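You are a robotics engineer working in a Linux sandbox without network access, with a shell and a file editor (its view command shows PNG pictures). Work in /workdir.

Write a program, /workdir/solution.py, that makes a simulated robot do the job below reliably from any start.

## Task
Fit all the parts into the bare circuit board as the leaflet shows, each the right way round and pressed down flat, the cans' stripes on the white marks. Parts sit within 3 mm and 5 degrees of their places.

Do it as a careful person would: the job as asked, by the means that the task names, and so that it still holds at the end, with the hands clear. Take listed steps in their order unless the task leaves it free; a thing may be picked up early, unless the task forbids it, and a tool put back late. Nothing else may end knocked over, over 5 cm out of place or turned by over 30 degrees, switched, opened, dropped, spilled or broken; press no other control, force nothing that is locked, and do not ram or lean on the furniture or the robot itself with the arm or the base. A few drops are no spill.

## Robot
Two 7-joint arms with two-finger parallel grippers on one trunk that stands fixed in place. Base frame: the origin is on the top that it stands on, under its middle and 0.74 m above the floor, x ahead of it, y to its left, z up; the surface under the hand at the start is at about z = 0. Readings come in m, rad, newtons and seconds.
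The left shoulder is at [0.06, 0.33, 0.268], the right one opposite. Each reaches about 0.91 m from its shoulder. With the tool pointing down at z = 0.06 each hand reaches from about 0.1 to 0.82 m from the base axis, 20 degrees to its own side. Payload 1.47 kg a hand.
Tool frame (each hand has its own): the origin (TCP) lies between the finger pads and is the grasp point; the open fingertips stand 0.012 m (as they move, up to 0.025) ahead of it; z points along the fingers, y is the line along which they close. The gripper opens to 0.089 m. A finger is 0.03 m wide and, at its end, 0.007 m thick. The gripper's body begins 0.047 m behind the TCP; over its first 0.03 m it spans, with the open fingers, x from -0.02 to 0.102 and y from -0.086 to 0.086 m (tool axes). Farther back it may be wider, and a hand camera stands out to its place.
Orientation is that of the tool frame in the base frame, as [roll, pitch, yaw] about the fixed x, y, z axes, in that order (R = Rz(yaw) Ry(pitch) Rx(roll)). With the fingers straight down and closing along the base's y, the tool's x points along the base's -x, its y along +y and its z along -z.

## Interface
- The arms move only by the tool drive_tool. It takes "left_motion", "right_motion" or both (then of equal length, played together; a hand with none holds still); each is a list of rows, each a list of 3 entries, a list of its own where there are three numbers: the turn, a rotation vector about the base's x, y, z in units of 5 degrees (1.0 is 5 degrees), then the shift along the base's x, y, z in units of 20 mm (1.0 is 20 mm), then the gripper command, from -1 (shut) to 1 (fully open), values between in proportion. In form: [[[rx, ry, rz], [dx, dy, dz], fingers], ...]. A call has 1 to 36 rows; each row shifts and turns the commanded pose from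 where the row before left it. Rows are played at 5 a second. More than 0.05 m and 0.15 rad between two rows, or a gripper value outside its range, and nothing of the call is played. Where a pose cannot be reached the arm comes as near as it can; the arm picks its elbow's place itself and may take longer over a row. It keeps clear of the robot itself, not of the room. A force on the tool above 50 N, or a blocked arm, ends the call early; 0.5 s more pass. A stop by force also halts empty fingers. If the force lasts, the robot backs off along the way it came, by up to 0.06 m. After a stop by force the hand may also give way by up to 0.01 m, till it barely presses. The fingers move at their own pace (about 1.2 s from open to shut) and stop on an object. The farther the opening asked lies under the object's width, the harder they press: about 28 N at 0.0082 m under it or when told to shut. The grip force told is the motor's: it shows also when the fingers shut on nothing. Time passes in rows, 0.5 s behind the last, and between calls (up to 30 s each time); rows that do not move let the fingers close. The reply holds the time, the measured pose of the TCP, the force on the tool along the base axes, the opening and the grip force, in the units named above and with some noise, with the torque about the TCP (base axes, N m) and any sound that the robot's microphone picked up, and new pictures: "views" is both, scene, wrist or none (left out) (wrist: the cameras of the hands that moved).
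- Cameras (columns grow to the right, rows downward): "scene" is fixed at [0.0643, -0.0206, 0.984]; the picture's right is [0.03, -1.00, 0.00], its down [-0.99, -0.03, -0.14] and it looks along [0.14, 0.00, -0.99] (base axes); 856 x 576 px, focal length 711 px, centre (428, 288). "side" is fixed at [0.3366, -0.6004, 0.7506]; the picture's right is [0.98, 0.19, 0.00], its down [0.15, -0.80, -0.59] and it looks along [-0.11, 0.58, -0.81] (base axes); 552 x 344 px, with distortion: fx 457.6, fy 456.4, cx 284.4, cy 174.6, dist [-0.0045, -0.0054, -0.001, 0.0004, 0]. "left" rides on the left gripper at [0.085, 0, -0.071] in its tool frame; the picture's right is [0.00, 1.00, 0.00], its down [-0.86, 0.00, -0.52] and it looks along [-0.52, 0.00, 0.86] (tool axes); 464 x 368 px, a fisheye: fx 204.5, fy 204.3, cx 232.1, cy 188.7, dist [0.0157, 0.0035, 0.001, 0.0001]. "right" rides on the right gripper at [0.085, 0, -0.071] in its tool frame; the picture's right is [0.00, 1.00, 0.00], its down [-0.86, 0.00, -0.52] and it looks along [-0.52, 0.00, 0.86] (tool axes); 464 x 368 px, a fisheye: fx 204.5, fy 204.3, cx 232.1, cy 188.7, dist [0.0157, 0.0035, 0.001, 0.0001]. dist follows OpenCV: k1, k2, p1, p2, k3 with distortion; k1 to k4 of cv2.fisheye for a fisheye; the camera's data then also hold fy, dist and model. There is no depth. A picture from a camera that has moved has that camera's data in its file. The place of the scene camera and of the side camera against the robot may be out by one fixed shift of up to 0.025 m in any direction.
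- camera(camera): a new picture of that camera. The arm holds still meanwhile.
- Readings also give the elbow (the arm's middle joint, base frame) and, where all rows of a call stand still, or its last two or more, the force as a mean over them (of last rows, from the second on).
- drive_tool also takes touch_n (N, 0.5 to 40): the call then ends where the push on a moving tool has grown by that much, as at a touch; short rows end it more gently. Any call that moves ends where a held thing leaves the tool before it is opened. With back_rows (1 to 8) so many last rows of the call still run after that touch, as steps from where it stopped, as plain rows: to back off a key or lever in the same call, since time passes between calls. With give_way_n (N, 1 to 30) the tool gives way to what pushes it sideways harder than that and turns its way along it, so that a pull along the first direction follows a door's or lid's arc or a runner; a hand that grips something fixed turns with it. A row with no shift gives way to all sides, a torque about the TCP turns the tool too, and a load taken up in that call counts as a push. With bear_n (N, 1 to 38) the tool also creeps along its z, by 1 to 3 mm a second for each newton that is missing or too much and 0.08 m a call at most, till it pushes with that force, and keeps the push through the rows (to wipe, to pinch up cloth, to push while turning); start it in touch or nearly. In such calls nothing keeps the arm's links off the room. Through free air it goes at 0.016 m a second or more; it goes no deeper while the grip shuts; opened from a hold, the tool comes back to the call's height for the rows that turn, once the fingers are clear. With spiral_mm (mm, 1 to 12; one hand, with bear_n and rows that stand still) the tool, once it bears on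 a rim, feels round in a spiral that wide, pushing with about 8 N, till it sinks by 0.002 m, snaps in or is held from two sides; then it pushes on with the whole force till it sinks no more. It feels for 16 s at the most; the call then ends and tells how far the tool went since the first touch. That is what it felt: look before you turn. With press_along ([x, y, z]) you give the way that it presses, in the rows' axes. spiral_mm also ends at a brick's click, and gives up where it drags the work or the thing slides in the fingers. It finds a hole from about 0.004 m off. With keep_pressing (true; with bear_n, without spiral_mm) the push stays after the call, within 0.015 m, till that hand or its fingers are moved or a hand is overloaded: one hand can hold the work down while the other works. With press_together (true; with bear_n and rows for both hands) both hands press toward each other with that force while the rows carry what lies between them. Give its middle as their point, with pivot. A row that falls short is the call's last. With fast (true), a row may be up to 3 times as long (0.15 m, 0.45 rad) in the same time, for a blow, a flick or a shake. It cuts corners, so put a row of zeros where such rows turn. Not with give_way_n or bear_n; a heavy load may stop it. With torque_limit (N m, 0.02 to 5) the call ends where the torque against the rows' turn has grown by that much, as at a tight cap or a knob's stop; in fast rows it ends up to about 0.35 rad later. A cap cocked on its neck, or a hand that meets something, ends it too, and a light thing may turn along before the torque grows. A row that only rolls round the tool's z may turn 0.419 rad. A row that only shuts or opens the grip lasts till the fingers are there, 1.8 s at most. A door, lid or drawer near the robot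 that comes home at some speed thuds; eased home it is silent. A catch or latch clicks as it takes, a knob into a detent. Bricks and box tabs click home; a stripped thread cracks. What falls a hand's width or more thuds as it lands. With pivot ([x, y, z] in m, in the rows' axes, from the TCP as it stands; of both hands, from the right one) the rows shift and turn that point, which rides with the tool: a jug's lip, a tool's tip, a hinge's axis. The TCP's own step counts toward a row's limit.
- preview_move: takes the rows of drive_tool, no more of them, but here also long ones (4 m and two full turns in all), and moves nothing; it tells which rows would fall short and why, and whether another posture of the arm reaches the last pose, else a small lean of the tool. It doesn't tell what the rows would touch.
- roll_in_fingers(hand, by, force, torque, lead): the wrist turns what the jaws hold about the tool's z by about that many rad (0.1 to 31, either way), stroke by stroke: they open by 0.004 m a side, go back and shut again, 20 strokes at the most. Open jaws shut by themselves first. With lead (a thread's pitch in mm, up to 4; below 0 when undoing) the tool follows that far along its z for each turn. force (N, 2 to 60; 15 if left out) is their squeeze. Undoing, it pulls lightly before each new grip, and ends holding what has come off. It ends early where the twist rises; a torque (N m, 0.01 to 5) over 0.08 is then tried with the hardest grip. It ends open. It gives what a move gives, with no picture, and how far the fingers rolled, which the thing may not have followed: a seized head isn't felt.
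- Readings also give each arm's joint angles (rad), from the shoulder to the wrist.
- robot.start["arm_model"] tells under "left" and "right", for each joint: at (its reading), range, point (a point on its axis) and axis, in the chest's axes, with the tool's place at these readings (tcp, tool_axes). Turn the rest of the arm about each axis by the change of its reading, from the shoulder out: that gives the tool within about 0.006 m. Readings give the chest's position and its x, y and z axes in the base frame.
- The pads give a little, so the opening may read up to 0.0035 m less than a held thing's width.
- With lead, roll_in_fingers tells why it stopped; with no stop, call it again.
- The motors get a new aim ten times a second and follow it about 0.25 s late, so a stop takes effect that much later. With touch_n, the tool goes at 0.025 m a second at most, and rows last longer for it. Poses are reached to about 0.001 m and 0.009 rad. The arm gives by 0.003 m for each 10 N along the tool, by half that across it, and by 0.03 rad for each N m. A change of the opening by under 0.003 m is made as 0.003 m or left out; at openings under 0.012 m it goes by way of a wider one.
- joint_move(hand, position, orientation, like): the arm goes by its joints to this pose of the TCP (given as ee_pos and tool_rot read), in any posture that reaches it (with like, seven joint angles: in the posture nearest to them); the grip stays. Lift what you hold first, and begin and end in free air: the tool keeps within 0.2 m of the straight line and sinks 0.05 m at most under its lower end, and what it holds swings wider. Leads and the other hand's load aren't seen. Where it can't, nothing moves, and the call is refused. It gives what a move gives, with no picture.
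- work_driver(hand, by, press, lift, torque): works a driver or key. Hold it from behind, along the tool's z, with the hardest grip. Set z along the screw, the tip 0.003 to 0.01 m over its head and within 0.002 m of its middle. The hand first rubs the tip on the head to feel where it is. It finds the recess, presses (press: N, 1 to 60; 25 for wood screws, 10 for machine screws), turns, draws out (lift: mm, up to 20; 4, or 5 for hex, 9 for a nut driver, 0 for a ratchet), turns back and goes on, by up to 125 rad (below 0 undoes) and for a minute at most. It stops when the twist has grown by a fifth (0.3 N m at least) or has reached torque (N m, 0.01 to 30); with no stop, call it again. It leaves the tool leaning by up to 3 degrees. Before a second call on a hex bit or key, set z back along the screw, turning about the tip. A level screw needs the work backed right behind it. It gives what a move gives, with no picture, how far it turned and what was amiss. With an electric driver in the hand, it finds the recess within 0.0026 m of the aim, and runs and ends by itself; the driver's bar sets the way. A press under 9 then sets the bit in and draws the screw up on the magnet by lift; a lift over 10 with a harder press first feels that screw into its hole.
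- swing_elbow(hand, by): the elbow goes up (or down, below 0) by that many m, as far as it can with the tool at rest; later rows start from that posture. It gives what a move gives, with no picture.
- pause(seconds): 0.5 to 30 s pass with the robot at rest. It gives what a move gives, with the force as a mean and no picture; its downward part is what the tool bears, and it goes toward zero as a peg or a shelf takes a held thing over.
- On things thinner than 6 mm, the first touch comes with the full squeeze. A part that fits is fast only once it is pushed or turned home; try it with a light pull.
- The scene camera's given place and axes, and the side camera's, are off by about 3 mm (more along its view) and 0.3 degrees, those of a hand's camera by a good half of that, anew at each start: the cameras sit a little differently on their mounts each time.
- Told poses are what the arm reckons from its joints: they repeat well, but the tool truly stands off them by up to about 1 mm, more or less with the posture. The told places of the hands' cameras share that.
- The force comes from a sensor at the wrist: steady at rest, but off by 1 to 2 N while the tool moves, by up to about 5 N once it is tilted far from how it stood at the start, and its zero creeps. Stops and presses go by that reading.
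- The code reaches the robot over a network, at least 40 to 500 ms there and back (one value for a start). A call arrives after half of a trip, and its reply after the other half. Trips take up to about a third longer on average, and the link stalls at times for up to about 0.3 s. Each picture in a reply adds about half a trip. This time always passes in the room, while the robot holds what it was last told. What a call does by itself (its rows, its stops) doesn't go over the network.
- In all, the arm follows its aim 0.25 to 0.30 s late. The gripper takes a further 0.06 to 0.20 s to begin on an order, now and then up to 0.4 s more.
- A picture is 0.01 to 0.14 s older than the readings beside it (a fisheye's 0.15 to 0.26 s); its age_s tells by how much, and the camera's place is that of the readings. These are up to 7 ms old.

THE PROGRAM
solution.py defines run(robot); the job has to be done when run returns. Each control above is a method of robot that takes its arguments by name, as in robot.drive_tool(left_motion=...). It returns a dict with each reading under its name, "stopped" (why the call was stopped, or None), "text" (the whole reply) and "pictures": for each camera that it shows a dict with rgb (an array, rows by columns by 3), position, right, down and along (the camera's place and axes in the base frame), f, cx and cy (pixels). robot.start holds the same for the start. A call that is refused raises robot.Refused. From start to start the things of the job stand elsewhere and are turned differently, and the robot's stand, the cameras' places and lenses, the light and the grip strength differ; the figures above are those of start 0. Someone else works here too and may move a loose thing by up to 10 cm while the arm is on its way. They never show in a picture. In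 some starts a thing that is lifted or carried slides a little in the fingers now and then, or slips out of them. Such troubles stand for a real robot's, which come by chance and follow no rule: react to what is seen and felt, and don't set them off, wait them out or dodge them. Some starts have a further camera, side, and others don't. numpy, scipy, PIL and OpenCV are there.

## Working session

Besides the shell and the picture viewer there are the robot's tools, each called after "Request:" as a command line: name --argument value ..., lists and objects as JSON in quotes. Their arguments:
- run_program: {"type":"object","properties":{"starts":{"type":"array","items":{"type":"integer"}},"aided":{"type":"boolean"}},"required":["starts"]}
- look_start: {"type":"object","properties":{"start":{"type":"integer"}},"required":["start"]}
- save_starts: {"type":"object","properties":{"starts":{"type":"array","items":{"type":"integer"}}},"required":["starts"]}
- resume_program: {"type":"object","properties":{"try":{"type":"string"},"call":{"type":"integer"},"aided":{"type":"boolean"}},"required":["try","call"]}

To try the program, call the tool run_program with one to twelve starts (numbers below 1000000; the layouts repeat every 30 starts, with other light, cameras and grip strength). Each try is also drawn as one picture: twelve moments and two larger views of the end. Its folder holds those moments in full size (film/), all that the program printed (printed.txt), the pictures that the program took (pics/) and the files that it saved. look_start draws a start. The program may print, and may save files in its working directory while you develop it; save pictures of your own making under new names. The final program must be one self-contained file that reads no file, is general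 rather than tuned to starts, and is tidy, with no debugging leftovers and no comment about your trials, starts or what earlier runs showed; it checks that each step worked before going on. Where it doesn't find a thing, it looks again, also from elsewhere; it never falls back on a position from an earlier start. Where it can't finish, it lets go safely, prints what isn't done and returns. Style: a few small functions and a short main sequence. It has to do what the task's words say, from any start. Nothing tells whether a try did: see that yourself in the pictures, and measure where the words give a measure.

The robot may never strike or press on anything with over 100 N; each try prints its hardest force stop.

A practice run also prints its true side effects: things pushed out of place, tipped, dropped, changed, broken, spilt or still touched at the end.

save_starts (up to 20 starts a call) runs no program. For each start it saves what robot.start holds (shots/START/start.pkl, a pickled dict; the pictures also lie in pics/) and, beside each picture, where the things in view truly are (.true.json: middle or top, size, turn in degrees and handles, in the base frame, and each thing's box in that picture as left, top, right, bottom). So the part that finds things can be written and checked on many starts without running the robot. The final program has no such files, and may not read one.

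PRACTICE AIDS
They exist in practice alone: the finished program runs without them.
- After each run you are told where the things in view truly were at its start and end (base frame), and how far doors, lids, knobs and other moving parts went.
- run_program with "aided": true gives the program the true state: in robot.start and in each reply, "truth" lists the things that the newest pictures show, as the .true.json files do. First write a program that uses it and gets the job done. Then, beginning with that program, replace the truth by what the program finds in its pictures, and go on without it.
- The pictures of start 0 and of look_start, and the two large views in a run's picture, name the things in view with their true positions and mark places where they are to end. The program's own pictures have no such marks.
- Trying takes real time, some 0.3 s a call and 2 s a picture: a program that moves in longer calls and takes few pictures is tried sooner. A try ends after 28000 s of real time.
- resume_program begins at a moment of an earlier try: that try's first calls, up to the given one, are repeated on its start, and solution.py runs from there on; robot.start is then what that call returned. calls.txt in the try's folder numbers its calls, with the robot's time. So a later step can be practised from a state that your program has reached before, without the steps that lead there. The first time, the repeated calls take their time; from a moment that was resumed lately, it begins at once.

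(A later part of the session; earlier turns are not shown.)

Request:
run_program --starts '[0,1,2,3]' --aided true

```text
start 0: the program ran to its end; ended at 555 s after 321 calls; force stops 0; side effects: none; picture: runs/013_start0/film.png
truly, at the start (base frame, m): round buzzer middle [0.198, 0.163, 0.016], turned -90.0 degrees; blue relay middle [0.198, -0.223, 0.019], turned -90.0 degrees; green terminal connector middle [0.198, 0.287, 0.02], turned -90.0 degrees; small transformer middle [0.198, 0.225, 0.02], turned -90.0 degrees; red film capacitor middle [0.198, -0.285, 0.021], turned -90.0 degrees; red film capacitor middle [0.198, -0.347, 0.021], turned -90.0 degrees; orange blade fuse middle [0.26, 0.287, 0.017], turned -90.0 degrees; orange blade fuse middle [0.26, 0.225, 0.017], turned -90.0 degrees; black can capacitor middle [0.322, 0.287, 0.024], turned -90.0 degrees; black can capacitor middle [0.322, 0.225, 0.024], turned -90.0 degrees; black can capacitor middle [0.26, 0.163, 0.024], turned -90.0 degrees; green control card middle [0.259, -0.223, 0.025], turned -90.0 degrees; heat sink middle [0.323, -0.232, 0.03], turned -90.0 degrees; heat sink middle [0.323, -0.338, 0.03], turned -90.0 degrees; copper ring inductor middle [0.26, -0.291, 0.03], turned -90.0 degrees; brown can capacitor middle [0.26, -0.347, 0.031], turned -90.0 degrees
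truly, at the end (base frame, m): round buzzer middle [0.217, -0.004, 0.022], turned -90.0 degrees; blue relay middle [0.207, -0.114, 0.028], turned -90.0 degrees; green terminal connector middle [0.207, 0.054, 0.026], turned -90.0 degrees; small transformer middle [0.207, 0.021, 0.026], turned -90.0 degrees; red film capacitor middle [0.226, -0.077, 0.029], turned -90.0 degrees; red film capacitor middle [0.203, -0.077, 0.029], turned -90.0 degrees; orange blade fuse middle [0.279, 0.055, 0.033], turned -90.0 degrees; orange blade fuse middle [0.253, 0.055, 0.033], turned -90.0 degrees; black can capacitor middle [0.285, 0.022, 0.03], turned -90.0 degrees; black can capacitor middle [0.261, 0.011, 0.028], turned -12.0 degrees; black can capacitor middle [0.237, 0.022, 0.03], turned -90.0 degrees; green control card middle [0.202, -0.034, 0.031], turned -90.0 degrees; heat sink middle [0.364, -0.031, 0.008], turned -96.0 degrees; heat sink middle [0.291, -0.093, 0.038], turned -90.0 degrees; copper ring inductor middle [0.249, -0.114, 0.037], turned -90.0 degrees; brown can capacitor middle [0.255, -0.076, 0.037], turned -90.0 degrees
), -90.0, 0) op 56.1 F [ 0.2  0.2 -0.3]  []
   over t444 (array([  0.1,  -0.4, -27.4]), -90.0, 0) op 56.1 F [ 0.1  0.4 -0.3]  []
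   touch 6.6 t447 (array([  0.2,  -0.1, -28. ]), -90.0, 0) op 56.1 F [ 0.1  0.4 -0.3] touch []
   push 3.9 t449 (array([ -0.4,  -0.3, -27.3]), -90.0, 1) op 56.1 F [0.5 0.2 0.1] touch []
   top 2.0 t458 (array([ -1.3,   0.4, -46.8]), -90.0, 6) op 0.0 F [-1.  -0.9  2.8] touch []
  END False ([0.291, -0.093, 0.038], -90.0, 6)
===== brown can C4 left 0
   grip t477 (array([ -0.1,  -0.3, -30.1]), -90.0, 0) op 24.8 F [0.  0.1 0.7]  []
   out t478 (array([ -0.1,  -0.4, -30.2]), -90.0, 0) op 24.8 F [ 0.   0.3 -0.2]  []
   lifted t479 (array([ -0.4,   0.1, -30.4]), -90.0, 0) op 24.8 F [-0.2  0.7 -0.1]  []
   across t481 (array([ -0.4,   0. , -29.7]), -90.0, 0) op 24.8 F [-0.1  0.3 -0.1]  []
   over t482 (array([  0.4,   0. , -30.5]), -90.0, 0) op 24.8 F [-0.1  0.4  0.2]  []
   touch 5.2 t485 (array([ -0.1,  -0.1, -30.1]), -90.0, 0) op 24.8 F [ 0.4 -0.6  0.4] touch []
   push 0.1 t488 (array([ -0.6,  -0.1, -30. ]), -90.0, 0) op 24.8 F [-0.1  0.1  0.8] touch ['heard: snap']
   top -0.1 t496 (array([ -0.6,   0.6, -47.7]), -90.0, 1) op 0.0 F [-0.8  0.5  1.7] touch []
  END True ([0.255, -0.076, 0.037], -90.0, 1)
===== inductor L1 left 0
   grip t502 (array([ -0.5,  -0.8, -24. ]), -90.0, 1) op 14.5 F [0.  0.4 0.5]  []
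   out t503 (array([ -0.1,  -0.2, -24.1]), -90.0, 1) op 14.5 F [-0.1  0.1 -0.6]  []
   lifted t504 (array([ -0.2,  -0.1, -23.9]), -90.0, 1) op 14.5 F [ 0.   0.1 -0.6]  []
   across t506 (array([ -0.2,  -0.2, -23.7]), -90.0, 1) op 14.5 F [ 0.1  0.1 -0.5]  []
   over t507 (array([ -0.3,   0.3, -24.4]), -90.0, 1) op 14.5 F [ 0.1 -0.1 -0.5]  []
   touch 6.8 t510 (array([ -0.2,  -0.6, -23.6]), -90.0, 1) op 14.7 F [ 0.2 -0.9 -1. ] touch []
   push 0.0 t513 (array([ -0.5,  -0.2, -23.8]), -90.0, 0) op 14.7 F [-0.4  0.2  0.6] touch ['heard: snap']
   top -0.0 t522 (array([ -0.1,   3.4, -45.8]), -90.0, 1) op 0.0 F [-0.1  0.1  1.7] touch []
  END True ([0.249, -0.114, 0.037], -90.0, 0)
===== large tr T1 left 0
   grip t529 None op 42.0 F [ 0.1 -0.3  0.4]  []
   out t530 None op 42.0 F [-0.1  0.  -1.1]  []
   lifted t531 None op 42.0 F [-0.1 -0.2 -1.3]  []
   across t533 None op 42.0 F [-0.1  0.2 -1.4]  []
   over t534 None op 42.0 F [-0.1  0.2 -1.3]  []
   touch 6.6 t537 None op 42.0 F [ 0.1 -1.1 -1.3] touch []
   push 3.8 t539 None op 42.0 F [ 0.  -0.7 -1.7] touch []
   top 1.3 t548 None op 0.0 F [-0.4  0.9  2.1] touch []
  END False None

start 1: the program ran to its end; ended at 614 s after 321 calls; force stops 0; side effects: none; picture: runs/013_start1/film.png
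truly, at the start (base frame, m): round buzzer middle [0.198, 0.163, 0.016], turned -90.0 degrees; blue relay middle [0.198, -0.223, 0.019], turned -90.0 degrees; green terminal connector middle [0.198, 0.287, 0.02], turned -90.0 degrees; small transformer middle [0.198, 0.225, 0.02], turned -90.0 degrees; red film capacitor middle [0.198, -0.285, 0.021], turned -90.0 degrees; red film capacitor middle [0.198, -0.347, 0.021], turned -90.0 degrees; orange blade fuse middle [0.26, 0.287, 0.017], turned -90.0 degrees; orange blade fuse middle [0.26, 0.225, 0.017], turned -90.0 degrees; black can capacitor middle [0.322, 0.287, 0.024], turned -90.0 degrees; black can capacitor middle [0.322, 0.225, 0.024], turned -90.0 degrees; black can capacitor middle [0.26, 0.163, 0.024], turned -90.0 degrees; green control card middle [0.259, -0.223, 0.025], turned -90.0 degrees; heat sink middle [0.323, -0.232, 0.03], turned -90.0 degrees; heat sink middle [0.323, -0.338, 0.03], turned -90.0 degrees; copper ring inductor middle [0.26, -0.291, 0.03], turned -90.0 degrees; brown can capacitor middle [0.26, -0.347, 0.031], turned -90.0 degrees
truly, at the end (base frame, m): round buzzer middle [0.217, -0.004, 0.022], turned -90.0 degrees; blue relay middle [0.207, -0.113, 0.027], turned -90.0 degrees; green terminal connector middle [0.207, 0.054, 0.026], turned -90.0 degrees; small transformer middle [0.207, 0.021, 0.027], turned -90.0 degrees; red film capacitor middle [0.241, -0.083, 0.026], turned -89.0 degrees; red film capacitor middle [0.183, -0.081, 0.025], turned -90.0 degrees; orange blade fuse middle [0.279, 0.056, 0.035], turned -90.0 degrees; orange blade fuse middle [0.253, 0.056, 0.035], turned -90.0 degrees; black can capacitor middle [0.285, 0.022, 0.03], turned -90.0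 degrees; black can capacitor middle [0.262, 0.022, 0.03], turned -90.0 degrees; black can capacitor middle [0.237, 0.022, 0.031], turned -90.0 degrees; green control card middle [0.202, -0.036, 0.033], turned -90.0 degrees; heat sink middle [0.291, -0.027, 0.038], turned -90.0 degrees; heat sink middle [0.361, -0.094, 0.008], turned -95.0 degrees; copper ring inductor middle [0.239, -0.169, 0.021], turned 79.0 degrees; brown can capacitor middle [0.296, -0.074, 0.032], turned -77.0 degrees
, -90.0, 0) op 56.0 F [ 0.7  0.5 -0.5]  []
   over t492 (array([ -0.1,   0.1, -28.5]), -90.0, 0) op 56.0 F [ 0.1  0.2 -0.5]  []
   touch 9.3 t495 (array([ -0.8,  -0.3, -28.3]), -90.0, 0) op 56.0 F [0.  0.  0.9] touch []
   push 9.0 t497 (array([ -0.5,   0.1, -28. ]), -89.0, 1) op 56.0 F [0.7 0.8 1.3] touch []
NOT IN
   top -24.9 t507 (array([  1.6,  66. , -19.9]), -90.0, 6) op 0.0 F [ 0.6  0.3 -0.3]  []
  END False ([0.291, -0.027, 0.038], -90.0, 6)
===== brown can C4 left 0
   grip t525 (array([ -0.4,  -0.8, -29.8]), -90.0, 0) op 24.8 F [-0.4  0.  -0.2]  []
   out t527 (array([  0.2,  -0.2, -29.7]), -90.0, 0) op 24.8 F [-0.3  0.2 -1. ]  []
   lifted t528 (array([ -0.4,  -0.2, -29.6]), -90.0, 0) op 24.8 F [-0.7 -0.2 -0.3]  []
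   across t530 (array([ -0.1,  -0.8, -30. ]), -90.0, 0) op 24.8 F [-1.3  0.5 -0.4]  []
   over t532 (array([  0. ,  -0.2, -30.1]), -90.0, 0) op 24.8 F [-0.3  0.1 -0.8]  []
   touch 17.3 t534 (array([ -0.3,  -0.6, -29.9]), -90.0, 0) op 24.8 F [-0.4  0.3 -0.2] touch []
   push 17.3 t536 (array([ -0.3,  -0.4, -29.9]), -90.0, 1) op 24.8 F [-0.4  0.1  0.4] touch []
NOT IN
   top -24.3 t546 (array([ 40.7,   2. , -28.5]), -77.0, 91) op 0.0 F [-0.1  0.5 -0.3]  []
  END False ([0.296, -0.074, 0.032], -77.0, 91)
===== inductor L1 left 0
   grip t553 (array([ -0.7,  -0.7, -24.5]), -90.0, 1) op 14.4 F [-0.1  0.4 -0.5]  []
   out t555 (array([ -1. ,  -1. , -23.8]), -90.0, 1) op 14.4 F [-0.4  0.3 -1. ]  []
   lifted t556 (array([ -1.3,  -1. , -24.3]), -90.0, 1) op 14.4 F [-0.4  0.2 -0.8]  []
   across t559 (array([ -0.5,  -0.8, -23.9]), -90.0, 1) op 14.4 F [-0.6  0.3 -1.4]  []
   over t561 (array([ -0.1,  -0.5, -24.3]), -90.0, 0) op 14.4 F [-0.6  0.2 -1.1]  []
   touch 7.0 t564 (array([ -0.8,  -0.4, -24.3]), -90.0, 0) op 14.4 F [-0.2  0.  -0.9] touch []
   push 5.7 t566 (array([ -1. ,  -0.4, -24. ]), -90.0, 0) op 14.4 F [-1.   1.3  1.4] touch []
   top -24.4 t576 (array([-10.7, -54.6, -37.4]), 79.0, 165) op 0.0 F [-0.5  0.2 -0.3]  []
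  END False ([0.239, -0.169, 0.021], 79.0, 165)
===== large tr T1 left 0
   grip t584 None op 41.9 F [-0.7  0.3  0.1]  []
   out t586 None op 41.9 F [-0.5  0.2 -1.8]  []
   lifted t587 None op 41.9 F [-0.6  0.1 -2. ]  []
   across t590 None op 41.9 F [-0.5 -0.3 -1.6]  []
   over t591 None op 41.9 F [-0.6  0.2 -1.1]  []
   touch 5.4 t594 None op 41.9 F [-0.1 -0.6 -4. ] touch []
   push 0.7 t597 None op 41.9 F [-1.7  2.   2.1] touch ['heard: snap']
   top -0.6 t605 None op 0.0 F [ 0.   0.3 -0.3] touch []
  END True None

start 2: the program ran to its end; ended at 596 s after 321 calls; force stops 2, the hardest at 72 N; side effects: none; picture: runs/013_start2/film.png
truly, at the start (base frame, m): round buzzer middle [0.198, 0.163, 0.016], turned -90.0 degrees; blue relay middle [0.198, -0.223, 0.019], turned -90.0 degrees; green terminal connector middle [0.198, 0.287, 0.02], turned -90.0 degrees; small transformer middle [0.198, 0.225, 0.02], turned -90.0 degrees; red film capacitor middle [0.198, -0.285, 0.021], turned -90.0 degrees; red film capacitor middle [0.198, -0.347, 0.021], turned -90.0 degrees; orange blade fuse middle [0.26, 0.287, 0.017], turned -90.0 degrees; orange blade fuse middle [0.26, 0.225, 0.017], turned -90.0 degrees; black can capacitor middle [0.322, 0.287, 0.024], turned -90.0 degrees; black can capacitor middle [0.322, 0.225, 0.024], turned -90.0 degrees; black can capacitor middle [0.26, 0.163, 0.024], turned -90.0 degrees; green control card middle [0.259, -0.223, 0.025], turned -90.0 degrees; heat sink middle [0.323, -0.232, 0.03], turned -90.0 degrees; heat sink middle [0.323, -0.338, 0.03], turned -90.0 degrees; copper ring inductor middle [0.26, -0.291, 0.03], turned -90.0 degrees; brown can capacitor middle [0.26, -0.347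, 0.031], turned -90.0 degrees
truly, at the end (base frame, m): round buzzer middle [0.21, 0.006, 0.026], turned 163.0 degrees; blue relay middle [0.207, -0.114, 0.028], turned -90.0 degrees; green terminal connector middle [0.222, 0.059, 0.026], turned -86.0 degrees; small transformer middle [0.205, 0.029, 0.032], turned -89.0 degrees; red film capacitor middle [0.224, -0.052, 0.026], turned -41.0 degrees; red film capacitor middle [0.203, -0.076, 0.027], turned -90.0 degrees; orange blade fuse middle [0.279, 0.056, 0.035], turned -90.0 degrees; orange blade fuse middle [0.244, 0.058, 0.026], turned -88.0 degrees; black can capacitor middle [0.285, 0.022, 0.03], turned -90.0 degrees; black can capacitor middle [0.261, 0.022, 0.03], turned -90.0 degrees; black can capacitor middle [0.237, 0.022, 0.03], turned -90.0 degrees; green control card middle [0.202, -0.034, 0.031], turned -90.0 degrees; heat sink middle [0.291, -0.027, 0.038], turned -90.0 degrees; heat sink middle [0.312, -0.092, 0.028], turned -113.0 degrees; copper ring inductor middle [0.242, -0.09, 0.028], turned 98.0 degrees; brown can capacitor middle [0.269, -0.068, 0.032], turned -122.0 degrees
] touch []
   push 8.6 t484 (array([  0.5,   0.9, -28.2]), -90.0, 1) op 56.0 F [0.3 0.4 1.4] touch []
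NOT IN
   top -22.2 t494 (array([ 18.4,   1.5, -32.6]), -108.0, 90) op 0.0 F [-0.6 -1.   5. ]  []
  END False ([0.307, -0.092, 0.028], -108.0, 91)
===== brown can C4 left 0
   grip t513 (array([  0.1,   0.4, -30.1]), -90.0, 0) op 24.9 F [-0.2 -0.2 -0.4]  []
   out t514 (array([  0.2,  -0.5, -30.2]), -90.0, 0) op 24.9 F [ 0.3 -0.3 -0.7]  []
   lifted t516 (array([  0. ,   0.1, -30.4]), -90.0, 0) op 24.9 F [ 0.   0.1 -1.4]  []
   across t518 (array([ -0.1,  -0.3, -30.3]), -90.0, 0) op 24.9 F [ 0.  -0.5 -0.3]  []
   over t520 (array([ -0.1,   0.1, -30.6]), -90.0, 0) op 24.9 F [ 0.2 -0.2 -0.7]  []
   touch 11.4 t522 (array([ -0.2,   0.4, -30.3]), -90.0, 0) op 24.9 F [ 0.2 -0.3 -0.2] touch []
   push 10.8 t525 (array([  0.1,  -0.3, -29.7]), -90.0, 3) op 24.9 F [ 0.3 -0.2 -0.2] touch []
NOT IN
   top -12.0 t534 (array([ 20.9,   5.1, -34.8]), -73.0, 66) op 0.0 F [-1.5 -0.7 18.9]  []
SHORT [np.float64(0.2549), np.float64(-0.07540000000000001), 0.125] t=535.2 [0.2537, -0.0693, 0.113] [ 0.4  0.3 -0.3] F [0.2, -0.2, -0.3] T [0.02, 0.06, -0.01] op 0.0 22.3  ['stops so far: 2, the hardest at 72 N']
  END False ([0.269, -0.072, 0.033], -87.0, 90)
===== inductor L1 left 0
   grip t541 (array([  0.4,  -0.5, -24.4]), -90.0, 1) op 14.8 F [-1.1 -1.9  1.4]  []
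   out t543 (array([  0.5,  -0.4, -24.1]), -90.0, 1) op 14.8 F [ 0.1 -0.3 -0.8]  []
   lifted t545 (array([  0.9,  -0.5, -24. ]), -90.0, 1) op 14.8 F [-0.1  0.2 -0.7]  []
   across t546 (array([  0.5,   0.1, -24.1]), -90.0, 1) op 14.8 F [ 0.3 -0.2 -0.9]  []
   over t548 (array([  0.2,   0.4, -24.7]), -90.0, 1) op 14.8 F [ 0.1 -0.6 -0.8]  []
   touch 7.1 t550 (array([  1.2,  -0.2, -24.3]), -90.0, 1) op 14.3 F [ 0.1 -0.6 -0.9] touch []
   push 6.5 t553 (array([  0.7,   0.4, -23.7]), -90.0, 0) op 14.8 F [-0.2  0.3  0.9] touch []
NOT IN
   top -24.3 t562 (array([ -6.9,  23.7, -30.5]), 99.0, 91) op 0.0 F [ 0.2 -0.1 -0.4]  []
  END False ([0.242, -0.09, 0.028], 98.0, 91)
===== large tr T1 left 0
   grip t570 None op 42.0 F [ 0.5 -0.3 -0.1]  []
   out t571 None op 42.0 F [ 0.2 -0.2 -1.9]  []
   lifted t572 None op 42.0 F [ 0.  -0.6 -1.7]  []
   across t575 None op 42.0 F [ 0.4 -0.5 -1.9]  []
   over t576 None op 42.0 F [-0.1 -0.4 -2. ]  []
   touch 17.3 t578 None op 42.0 F [0.4 0.2 0.9] touch []
   push 15.6 t580 None op 42.0 F [ 0.  -0.6 -2. ] touch []
   top 11.4 t590 None op 0.0 F [ 0.5 -0.3 -0.7] touch []
  END False None

start 3: the program ran to its end; ended at 556 s after 321 calls; force stops 1, the hardest at 58 N; side effects: none; picture: runs/013_start3/film.png
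truly, at the start (base frame, m): round buzzer middle [0.198, 0.163, 0.016], turned -90.0 degrees; blue relay middle [0.198, -0.223, 0.019], turned -90.0 degrees; green terminal connector middle [0.198, 0.287, 0.02], turned -90.0 degrees; small transformer middle [0.198, 0.225, 0.02], turned -90.0 degrees; red film capacitor middle [0.198, -0.285, 0.021], turned -90.0 degrees; red film capacitor middle [0.198, -0.347, 0.021], turned -90.0 degrees; orange blade fuse middle [0.26, 0.287, 0.017], turned -90.0 degrees; orange blade fuse middle [0.26, 0.225, 0.017], turned -90.0 degrees; black can capacitor middle [0.322, 0.287, 0.024], turned -90.0 degrees; black can capacitor middle [0.322, 0.225, 0.024], turned -90.0 degrees; black can capacitor middle [0.26, 0.163, 0.024], turned -90.0 degrees; green control card middle [0.259, -0.223, 0.025], turned -90.0 degrees; heat sink middle [0.323, -0.232, 0.03], turned -90.0 degrees; heat sink middle [0.323, -0.338, 0.03], turned -90.0 degrees; copper ring inductor middle [0.26, -0.291, 0.03], turned -90.0 degrees; brown can capacitor middle [0.26, -0.347, 0.031], turned -90.0 degrees
truly, at the end (base frame, m): round buzzer middle [0.22, 0.006, 0.026], turned -21.0 degrees; blue relay middle [0.207, -0.113, 0.027], turned -90.0 degrees; green terminal connector middle [0.207, 0.054, 0.026], turned -90.0 degrees; small transformer middle [0.207, 0.021, 0.027], turned -90.0 degrees; red film capacitor middle [0.204, -0.08, 0.026], turned -81.0 degrees; red film capacitor middle [0.226, -0.085, 0.029], turned -57.0 degrees; orange blade fuse middle [0.279, 0.056, 0.035], turned -90.0 degrees; orange blade fuse middle [0.266, 0.058, 0.026], turned -91.0 degrees; black can capacitor middle [0.285, 0.022, 0.03], turned -90.0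 degrees; black can capacitor middle [0.261, 0.022, 0.03], turned -90.0 degrees; black can capacitor middle [0.237, 0.022, 0.03], turned -90.0 degrees; green control card middle [0.168, -0.03, 0.014], turned -90.0 degrees; heat sink middle [0.29, -0.027, 0.038], turned -90.0 degrees; heat sink middle [0.365, -0.093, 0.008], turned -88.0 degrees; copper ring inductor middle [0.25, -0.115, 0.04], turned -90.0 degrees; brown can capacitor middle [0.255, -0.076, 0.037], turned -90.0 degrees
-26.5]), -90.0, 0) op 55.9 F [ 0.   0.  -0.2]  []
   over t444 (array([ -0.6,   0.3, -26.9]), -90.0, 0) op 55.9 F [ 0.1  0.1 -0.4]  []
   touch 9.5 t446 (array([ -0.3,   0.4, -27.5]), -90.0, 0) op 55.9 F [ 0.1 -0.1  0.9] touch []
   push 9.2 t448 (array([ -0.3,   1.2, -27.2]), -90.0, 1) op 55.9 F [-0.1 -1.5  3.3] touch []
NOT IN
   top -24.1 t458 (array([  0.3,  65.9, -20.7]), -90.0, 5) op 0.0 F [0.3 0.  0.1]  []
  END False ([0.29, -0.027, 0.038], -90.0, 5)
===== brown can C4 left 0
   grip t476 (array([  0.5,  -0.1, -29. ]), -90.0, 0) op 24.8 F [-0.2  0.2  0.1]  []
   out t477 (array([  0.7,   0.1, -29.4]), -90.0, 0) op 24.8 F [-0.5  0.3 -0.4]  []
   lifted t478 (array([  0.1,   0. , -29.4]), -90.0, 0) op 24.8 F [-0.6  0.4 -0.9]  []
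   across t480 (array([  0.8,  -0.5, -29.1]), -90.0, 0) op 24.8 F [-0.3  0.2 -0.3]  []
   over t482 (array([  0.3,   0.5, -28.5]), -90.0, 0) op 24.8 F [-0.4  0.5 -0.4]  []
   touch 6.7 t484 (array([  0.3,   0.1, -28.5]), -90.0, 0) op 24.8 F [-0.4  0.8 -0.1] touch []
   push 0.0 t487 (array([  0.5,   0.2, -28.8]), -90.0, 0) op 24.8 F [-0.1  0.7  0.9] touch ['heard: snap']
   top 0.6 t495 (array([  0.2,   1.2, -48.4]), -90.0, 1) op 0.0 F [-0.6  0.6  0.8] touch []
  END True ([0.255, -0.076, 0.037], -90.0, 1)
===== inductor L1 left 0
   grip t501 (array([  1. ,  -0.5, -23.5]), -90.0, 0) op 14.5 F [-0.5  0.3 -0.1]  []
   out t502 (array([  1.4,  -0.5, -24. ]), -90.0, 0) op 14.5 F [-0.3  0.5 -0.5]  []
   lifted t503 (array([  0.9,  -0.7, -23.9]), -90.0, 0) op 14.5 F [-0.4  0.5 -0.8]  []
   across t505 (array([  1.1,  -0.3, -22.9]), -90.0, 0) op 14.5 F [-0.2  0.2 -0.2]  []
   over t506 (array([  0.9,  -0.5, -23.2]), -90.0, 0) op 14.5 F [-0.6  0.2 -0.3]  []
   touch 10.9 t509 (array([  1. ,   0.2, -23.2]), -90.0, 0) op 14.5 F [-0.1  0.1  0.8] touch []
   push 3.4 t512 (array([  0.9,  -0.1, -22.7]), -90.0, 0) op 14.5 F [-0.3 -0.2  0.7] touch []
   top 3.3 t521 (array([  1.2,  12. , -46.1]), -90.0, 3) op 0.0 F [-0.3 -0.4  3. ] touch []
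  END False ([0.25, -0.115, 0.04], -90.0, 2)
===== large tr T1 left 0
   grip t529 None op 42.0 F [ 0.3  0.1 -0.1]  []
   out t530 None op 42.0 F [-0.4  0.3 -1.2]  []
   lifted t531 None op 42.0 F [-0.3  0.1 -1.7]  []
   across t534 None op 42.0 F [-0.4  0.5 -1.4]  []
   over t536 None op 42.0 F [-0.5  0.3 -1.4]  []
   touch 7.7 t538 None op 42.0 F [-0.5  0.1 -1.7] touch []
   push 3.9 t540 None op 42.0 F [-1.   0.5 -1.8] touch []
   top 2.4 t549 None op 0.0 F [-0.7  0.8  1.5] touch []
  END False None
```

```bash
cd /workdir; for D in $(ls -d runs/* | tail -4); do echo $D; grep -c "END True" $D/printed.txt; grep -n "MOVED\|LOST\|NOT IN\|SHORT\|END False\|Error" $D/printed.txt | cut -c1-200; done; D=$(ls -d runs/* | tail -4 | head -1); head -42 $D/printed.txt | sed 's/array//'
```

```text
runs/013_start0
8
10:  END False ([0.207, -0.114, 0.028], -90.0, 10)
50:  END False ([0.226, -0.077, 0.029], -90.0, 7)
60:  END False ([0.203, -0.077, 0.029], -90.0, 7)
70:  END False ([0.279, 0.055, 0.033], -90.0, 9)
80:SHORT [np.float64(0.2529), np.float64(0.053500000000000006), 0.125] t=276.9 [0.2524, 0.0508, 0.1236] [ 0.1 -0.1  0.1] F [0.1, -0.2, 0.0] T [0.01, 0.01, 0.0] op 0.0 22.1  []
81:  END False ([0.253, 0.055, 0.033], -90.0, 9)
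100:NOT IN
102:  END False ([0.256, 0.013, 0.028], -13.0, 90)
132:  END False ([0.364, -0.031, 0.008], -96.0, 90)
142:  END False ([0.291, -0.093, 0.038], -90.0, 6)
172:  END False None
runs/013_start1
6
10:  END False ([0.207, -0.113, 0.027], -90.0, 8)
49:NOT IN
51:  END False ([0.244, -0.081, 0.026], -90.0, 90)
60:NOT IN
62:  END False ([0.183, -0.081, 0.025], -90.0, 91)
71:NOT IN
73:  END False ([0.279, 0.056, 0.035], -90.0, 14)
82:NOT IN
84:  END False ([0.253, 0.056, 0.035], -90.0, 13)
104:  END False ([0.262, 0.022, 0.03], -90.0, 2)
123:NOT IN
125:  END False ([0.202, -0.036, 0.033], -90.0, 6)
135:  END False ([0.291, -0.027, 0.038], -90.0, 6)
144:NOT IN
146:  END False ([0.291, -0.027, 0.038], -90.0, 6)
155:NOT IN
157:  END False ([0.296, -0.074, 0.032], -77.0, 91)
167:  END False ([0.239, -0.169, 0.021], 79.0, 165)
runs/013_start2
5
10:  END False ([0.207, -0.114, 0.028], -90.0, 12)
19:NOT IN
21:  END False ([0.22, 0.004, 0.026], -18.0, 90)
30:NOT IN
32:  END False ([0.207, 0.03, 0.032], -89.0, 0)
41:NOT IN
43:  END False ([0.225, 0.06, 0.026], -92.0, 90)
52:NOT IN
54:  END False ([0.234, -0.089, 0.026], -98.0, 90)
73:NOT IN
75:  END False ([0.279, 0.056, 0.035], -90.0, 13)
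85:SHORT [np.float64(0.2521), np.float64(0.0533), 0.125] t=298.3 [0.2513, 0.0519, 0.1112] [ 0.2 -0.3  0.1] F [0.5, 0.4, -0.6] T [-0.06, 0.07, -0.02] op 0.0 21.9  ['stops so far: 2, the hardest at 72 N
86:  END False ([0.244, 0.058, 0.026], -88.0, 113)
136:  END False ([0.291, -0.027, 0.038], -90.0, 5)
145:NOT IN
147:  END False ([0.307, -0.092, 0.028], -108.0, 91)
156:NOT IN
158:SHORT [np.float64(0.2549), np.float64(-0.07540000000000001), 0.125] t=535.2 [0.2537, -0.0693, 0.113] [ 0.4  0.3 -0.3] F [0.2, -0.2, -0.3] T [0.02, 0.06, -0.01] op 0.0 22.3  ['stops so far: 2, the 
159:  END False ([0.269, -0.072, 0.033], -87.0, 90)
168:NOT IN
170:  END False ([0.242, -0.09, 0.028], 98.0, 91)
180:  END False None
runs/013_start3
6
10:  END False ([0.207, -0.113, 0.027], -90.0, 7)
19:NOT IN
21:  END False ([0.22, 0.006, 0.026], -21.0, 90)
30:NOT IN
51:NOT IN
53:  END False ([0.203, -0.076, 0.026], -80.0, 90)
62:NOT IN
64:SHORT [np.float64(0.20269999999999996), np.float64(-0.07660000000000004), 0.125] t=206.2 [0.2017, -0.0728, 0.1104] [  -0.2    0.1 -179.8] F [-0.1, 0.3, 0.0] T [-0.04, -0.01, -0.01] op 0.0 22.8  []
65:  END False ([0.204, -0.08, 0.026], -81.0, 90)
74:NOT IN
76:  END False ([0.279, 0.055, 0.035], -90.0, 13)
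85:NOT IN
87:  END False ([0.266, 0.058, 0.026], -91.0, 106)
126:NOT IN
128:  END False ([0.168, -0.03, 0.014], -90.0, 149)
138:  END False ([0.29, -0.027, 0.038], -90.0, 5)
147:NOT IN
149:  END False ([0.29, -0.027, 0.038], -90.0, 5)
169:  END False ([0.25, -0.115, 0.04], -90.0, 2)
179:  END False None
===== relay K1 left 0
   grip t19 (([  0.3,   0.1, -23.1]), -90.0, 1) op 18.9 F [-0.5 -0.6  0.5]  []
   out t21 (([  0.5,  -0.3, -23.3]), -90.0, 1) op 18.9 F [-0.8  0.1 -0.4]  []
   lifted t22 (([  0.2,  -0.1, -22.4]), -90.0, 1) op 18.9 F [-0.4  0.2  0. ]  []
   across t24 (([  0.2,   0.2, -23.4]), -90.0, 1) op 18.9 F [-0.7  0.   0.1]  []
   over t25 (([  0.1,   0.3, -22.6]), -90.0, 1) op 18.9 F [-0.4  0.   0.2]  []
   touch 7.3 t27 (([  0.3,  -0.2, -23.2]), -90.0, 1) op 18.9 F [-0.4 -0.4  0.1] touch []
   push 4.5 t30 (([  0.4,  -0.1, -23.4]), -90.0, 1) op 18.9 F [-0.5 -0.1  0.5] touch []
   top 2.7 t38 (([  0.1,   1.4, -35.5]), -90.0, 10) op 0.0 F [-0.7  1.1  2.4] touch []
  END False ([0.207, -0.114, 0.028], -90.0, 10)
===== buzzer BZ right 0
   grip t56 (([ -0.2,   0. , -25.9]), -90.0, 0) op 12.0 F [-0.3 -0.2  0.4]  []
   out t58 (([ -0.1,   0. , -26.1]), -90.0, 0) op 12.0 F [-0.2  0.   0.3]  []
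   lifted t58 (([ -0.5,   0.4, -25.8]), -90.0, 0) op 12.0 F [-0.3 -0.2 -0.1]  []
   across t60 (([  0.1,   0.3, -25.6]), -90.0, 0) op 12.0 F [-0.1 -0.2  0.2]  []
   over t62 (([  0.2,  -0.6, -25.6]), -90.0, 0) op 12.0 F [-0.2  0.   0.3]  []
   touch 4.3 t64 (([  0.2,  -0.4, -26. ]), -90.0, 2) op 12.0 F [ 0.2  0.6 -1.5] touch []
   push -0.1 t67 (([ -0.1,  -0.3, -25.6]), -90.0, 0) op 12.0 F [ 0.  -0.6  0.3] touch ['heard: snap']
   top -1.1 t75 (([  0.5,   0.1, -31.7]), -90.0, 0) op 0.0 F [-1.1 -1.6  3.7] touch []
  END True ([0.217, -0.004, 0.022], -90.0, 0)
===== small tr T2 right 0
   grip t81 (([ -0.2,   0.4, -23.3]), -90.0, 0) op 18.9 F [-0.4 -0.1  0.1]  []
   out t82 (([ -0.2,  -0.4, -23.2]), -90.0, 0) op 18.9 F [-0.3  0.   0. ]  []
   lifted t83 (([  0.3,   0. , -23.1]), -90.0, 0) op 18.9 F [-0.3  0.2  0.1]  []
   across t85 (([ -1. ,   0.3, -23.2]), -90.0, 0) op 18.9 F [-0.3  0.2 -0.1]  []
   over t86 (([ -0.3,   0.2, -23.2]), -90.0, 0) op 18.9 F [-0.3  0.   0.1]  []
   touch 6.6 t89 (([  0. ,  -0.3, -22.7]), -90.0, 1) op 18.9 F [ 0.6 -2.1 -0.5] touch []
   push 0.1 t92 (([ -0.3,  -0.4, -23.2]), -90.0, 1) op 18.9 F [ 0.  -1.2  0.5] touch ['heard: snap']
   top -0.5 t99 (([  0. ,  -0.1, -36.3]), -90.0, 0) op 0.0 F [-0.7 -1.   2.2] touch []
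  END True ([0.207, 0.022, 0.026], -90.0, 0)
===== terminal J1 right -180
   grip t113 (([ -0.2,   0.1, -22.8]), -90.0, 0) op 16.0 F [-0.1  0.   0.4]  []
   out t114 (([  0. ,  -0.7, -23.6]), -90.0, 0) op 16.0 F [-0.3  0.  -0.1]  []
   lifted t115 (([ -0.6,   0.4, -23.4]), -90.0, 0) op 16.0 F [-0.2 -0.2  0. ]  []
   across t117 (([ -0.5,   0.4, -22.7]), -90.0, 0) op 16.0 F [-0.2  0.1  0.2]  []
   over t118 (([  0.2,   0.1, -23.1]), -90.0, 0) op 16.0 F [-0.3 -0.1 -0.1]  []
   touch 7.1 t121 (([ -0.4,   0. , -22.7]), -90.0, 0) op 16.0 F [-0.2  0.1  0.1] touch []
   push 0.1 t123 (([ -0.1,  -0.4, -22.7]), -90.0, 0) op 16.0 F [ 0.  -0.3  0.6] touch ['heard: snap']
   top -0.2 t131 (([  0.1,   0.6, -35.6]), -90.0, 0) op 0.0 F [-0.6 -0.7  2.2] touch []
  END True ([0.207, 0.054, 0.026], -90.0, 0)
===== film C5 left 180
   grip t162 (([  0.2,   0.2, -22.7]), -90.0, 0) op 26.0 F [ 0.  -0.9  0.4]  []
```

```bash
cd /workdir; ls; ls dev runs; cat mk.sh; wc -l dev/*.py
```

```text
dev
mk.sh
pics
runs
shots
solution.py
start0
v
dev:
bd.py
e1.py
e2.py
e3.py
e4.py
e5.py
e6.py
e7.py
e8.py
e9.py
geo.py
lib0.py
lib1.py
model0.py

runs:
002_start1
004_start0
005_start0
006_start0
007_start0
008_start0
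009_start0
010_start0
011_start0
012_start0
013_start0
013_start1
013_start2
013_start3
#!/bin/bash
cat "$@" | grep -v '^from geo import\|^from bd import' > /workdir/solution.py
   27 dev/bd.py
   16 dev/e1.py
   28 dev/e2.py
   31 dev/e3.py
   17 dev/e4.py
   26 dev/e5.py
    9 dev/e6.py
   22 dev/e7.py
   44 dev/e8.py
   63 dev/e9.py
   27 dev/geo.py
   41 dev/lib0.py
   23 dev/lib1.py
   18 dev/model0.py
  392 total
```

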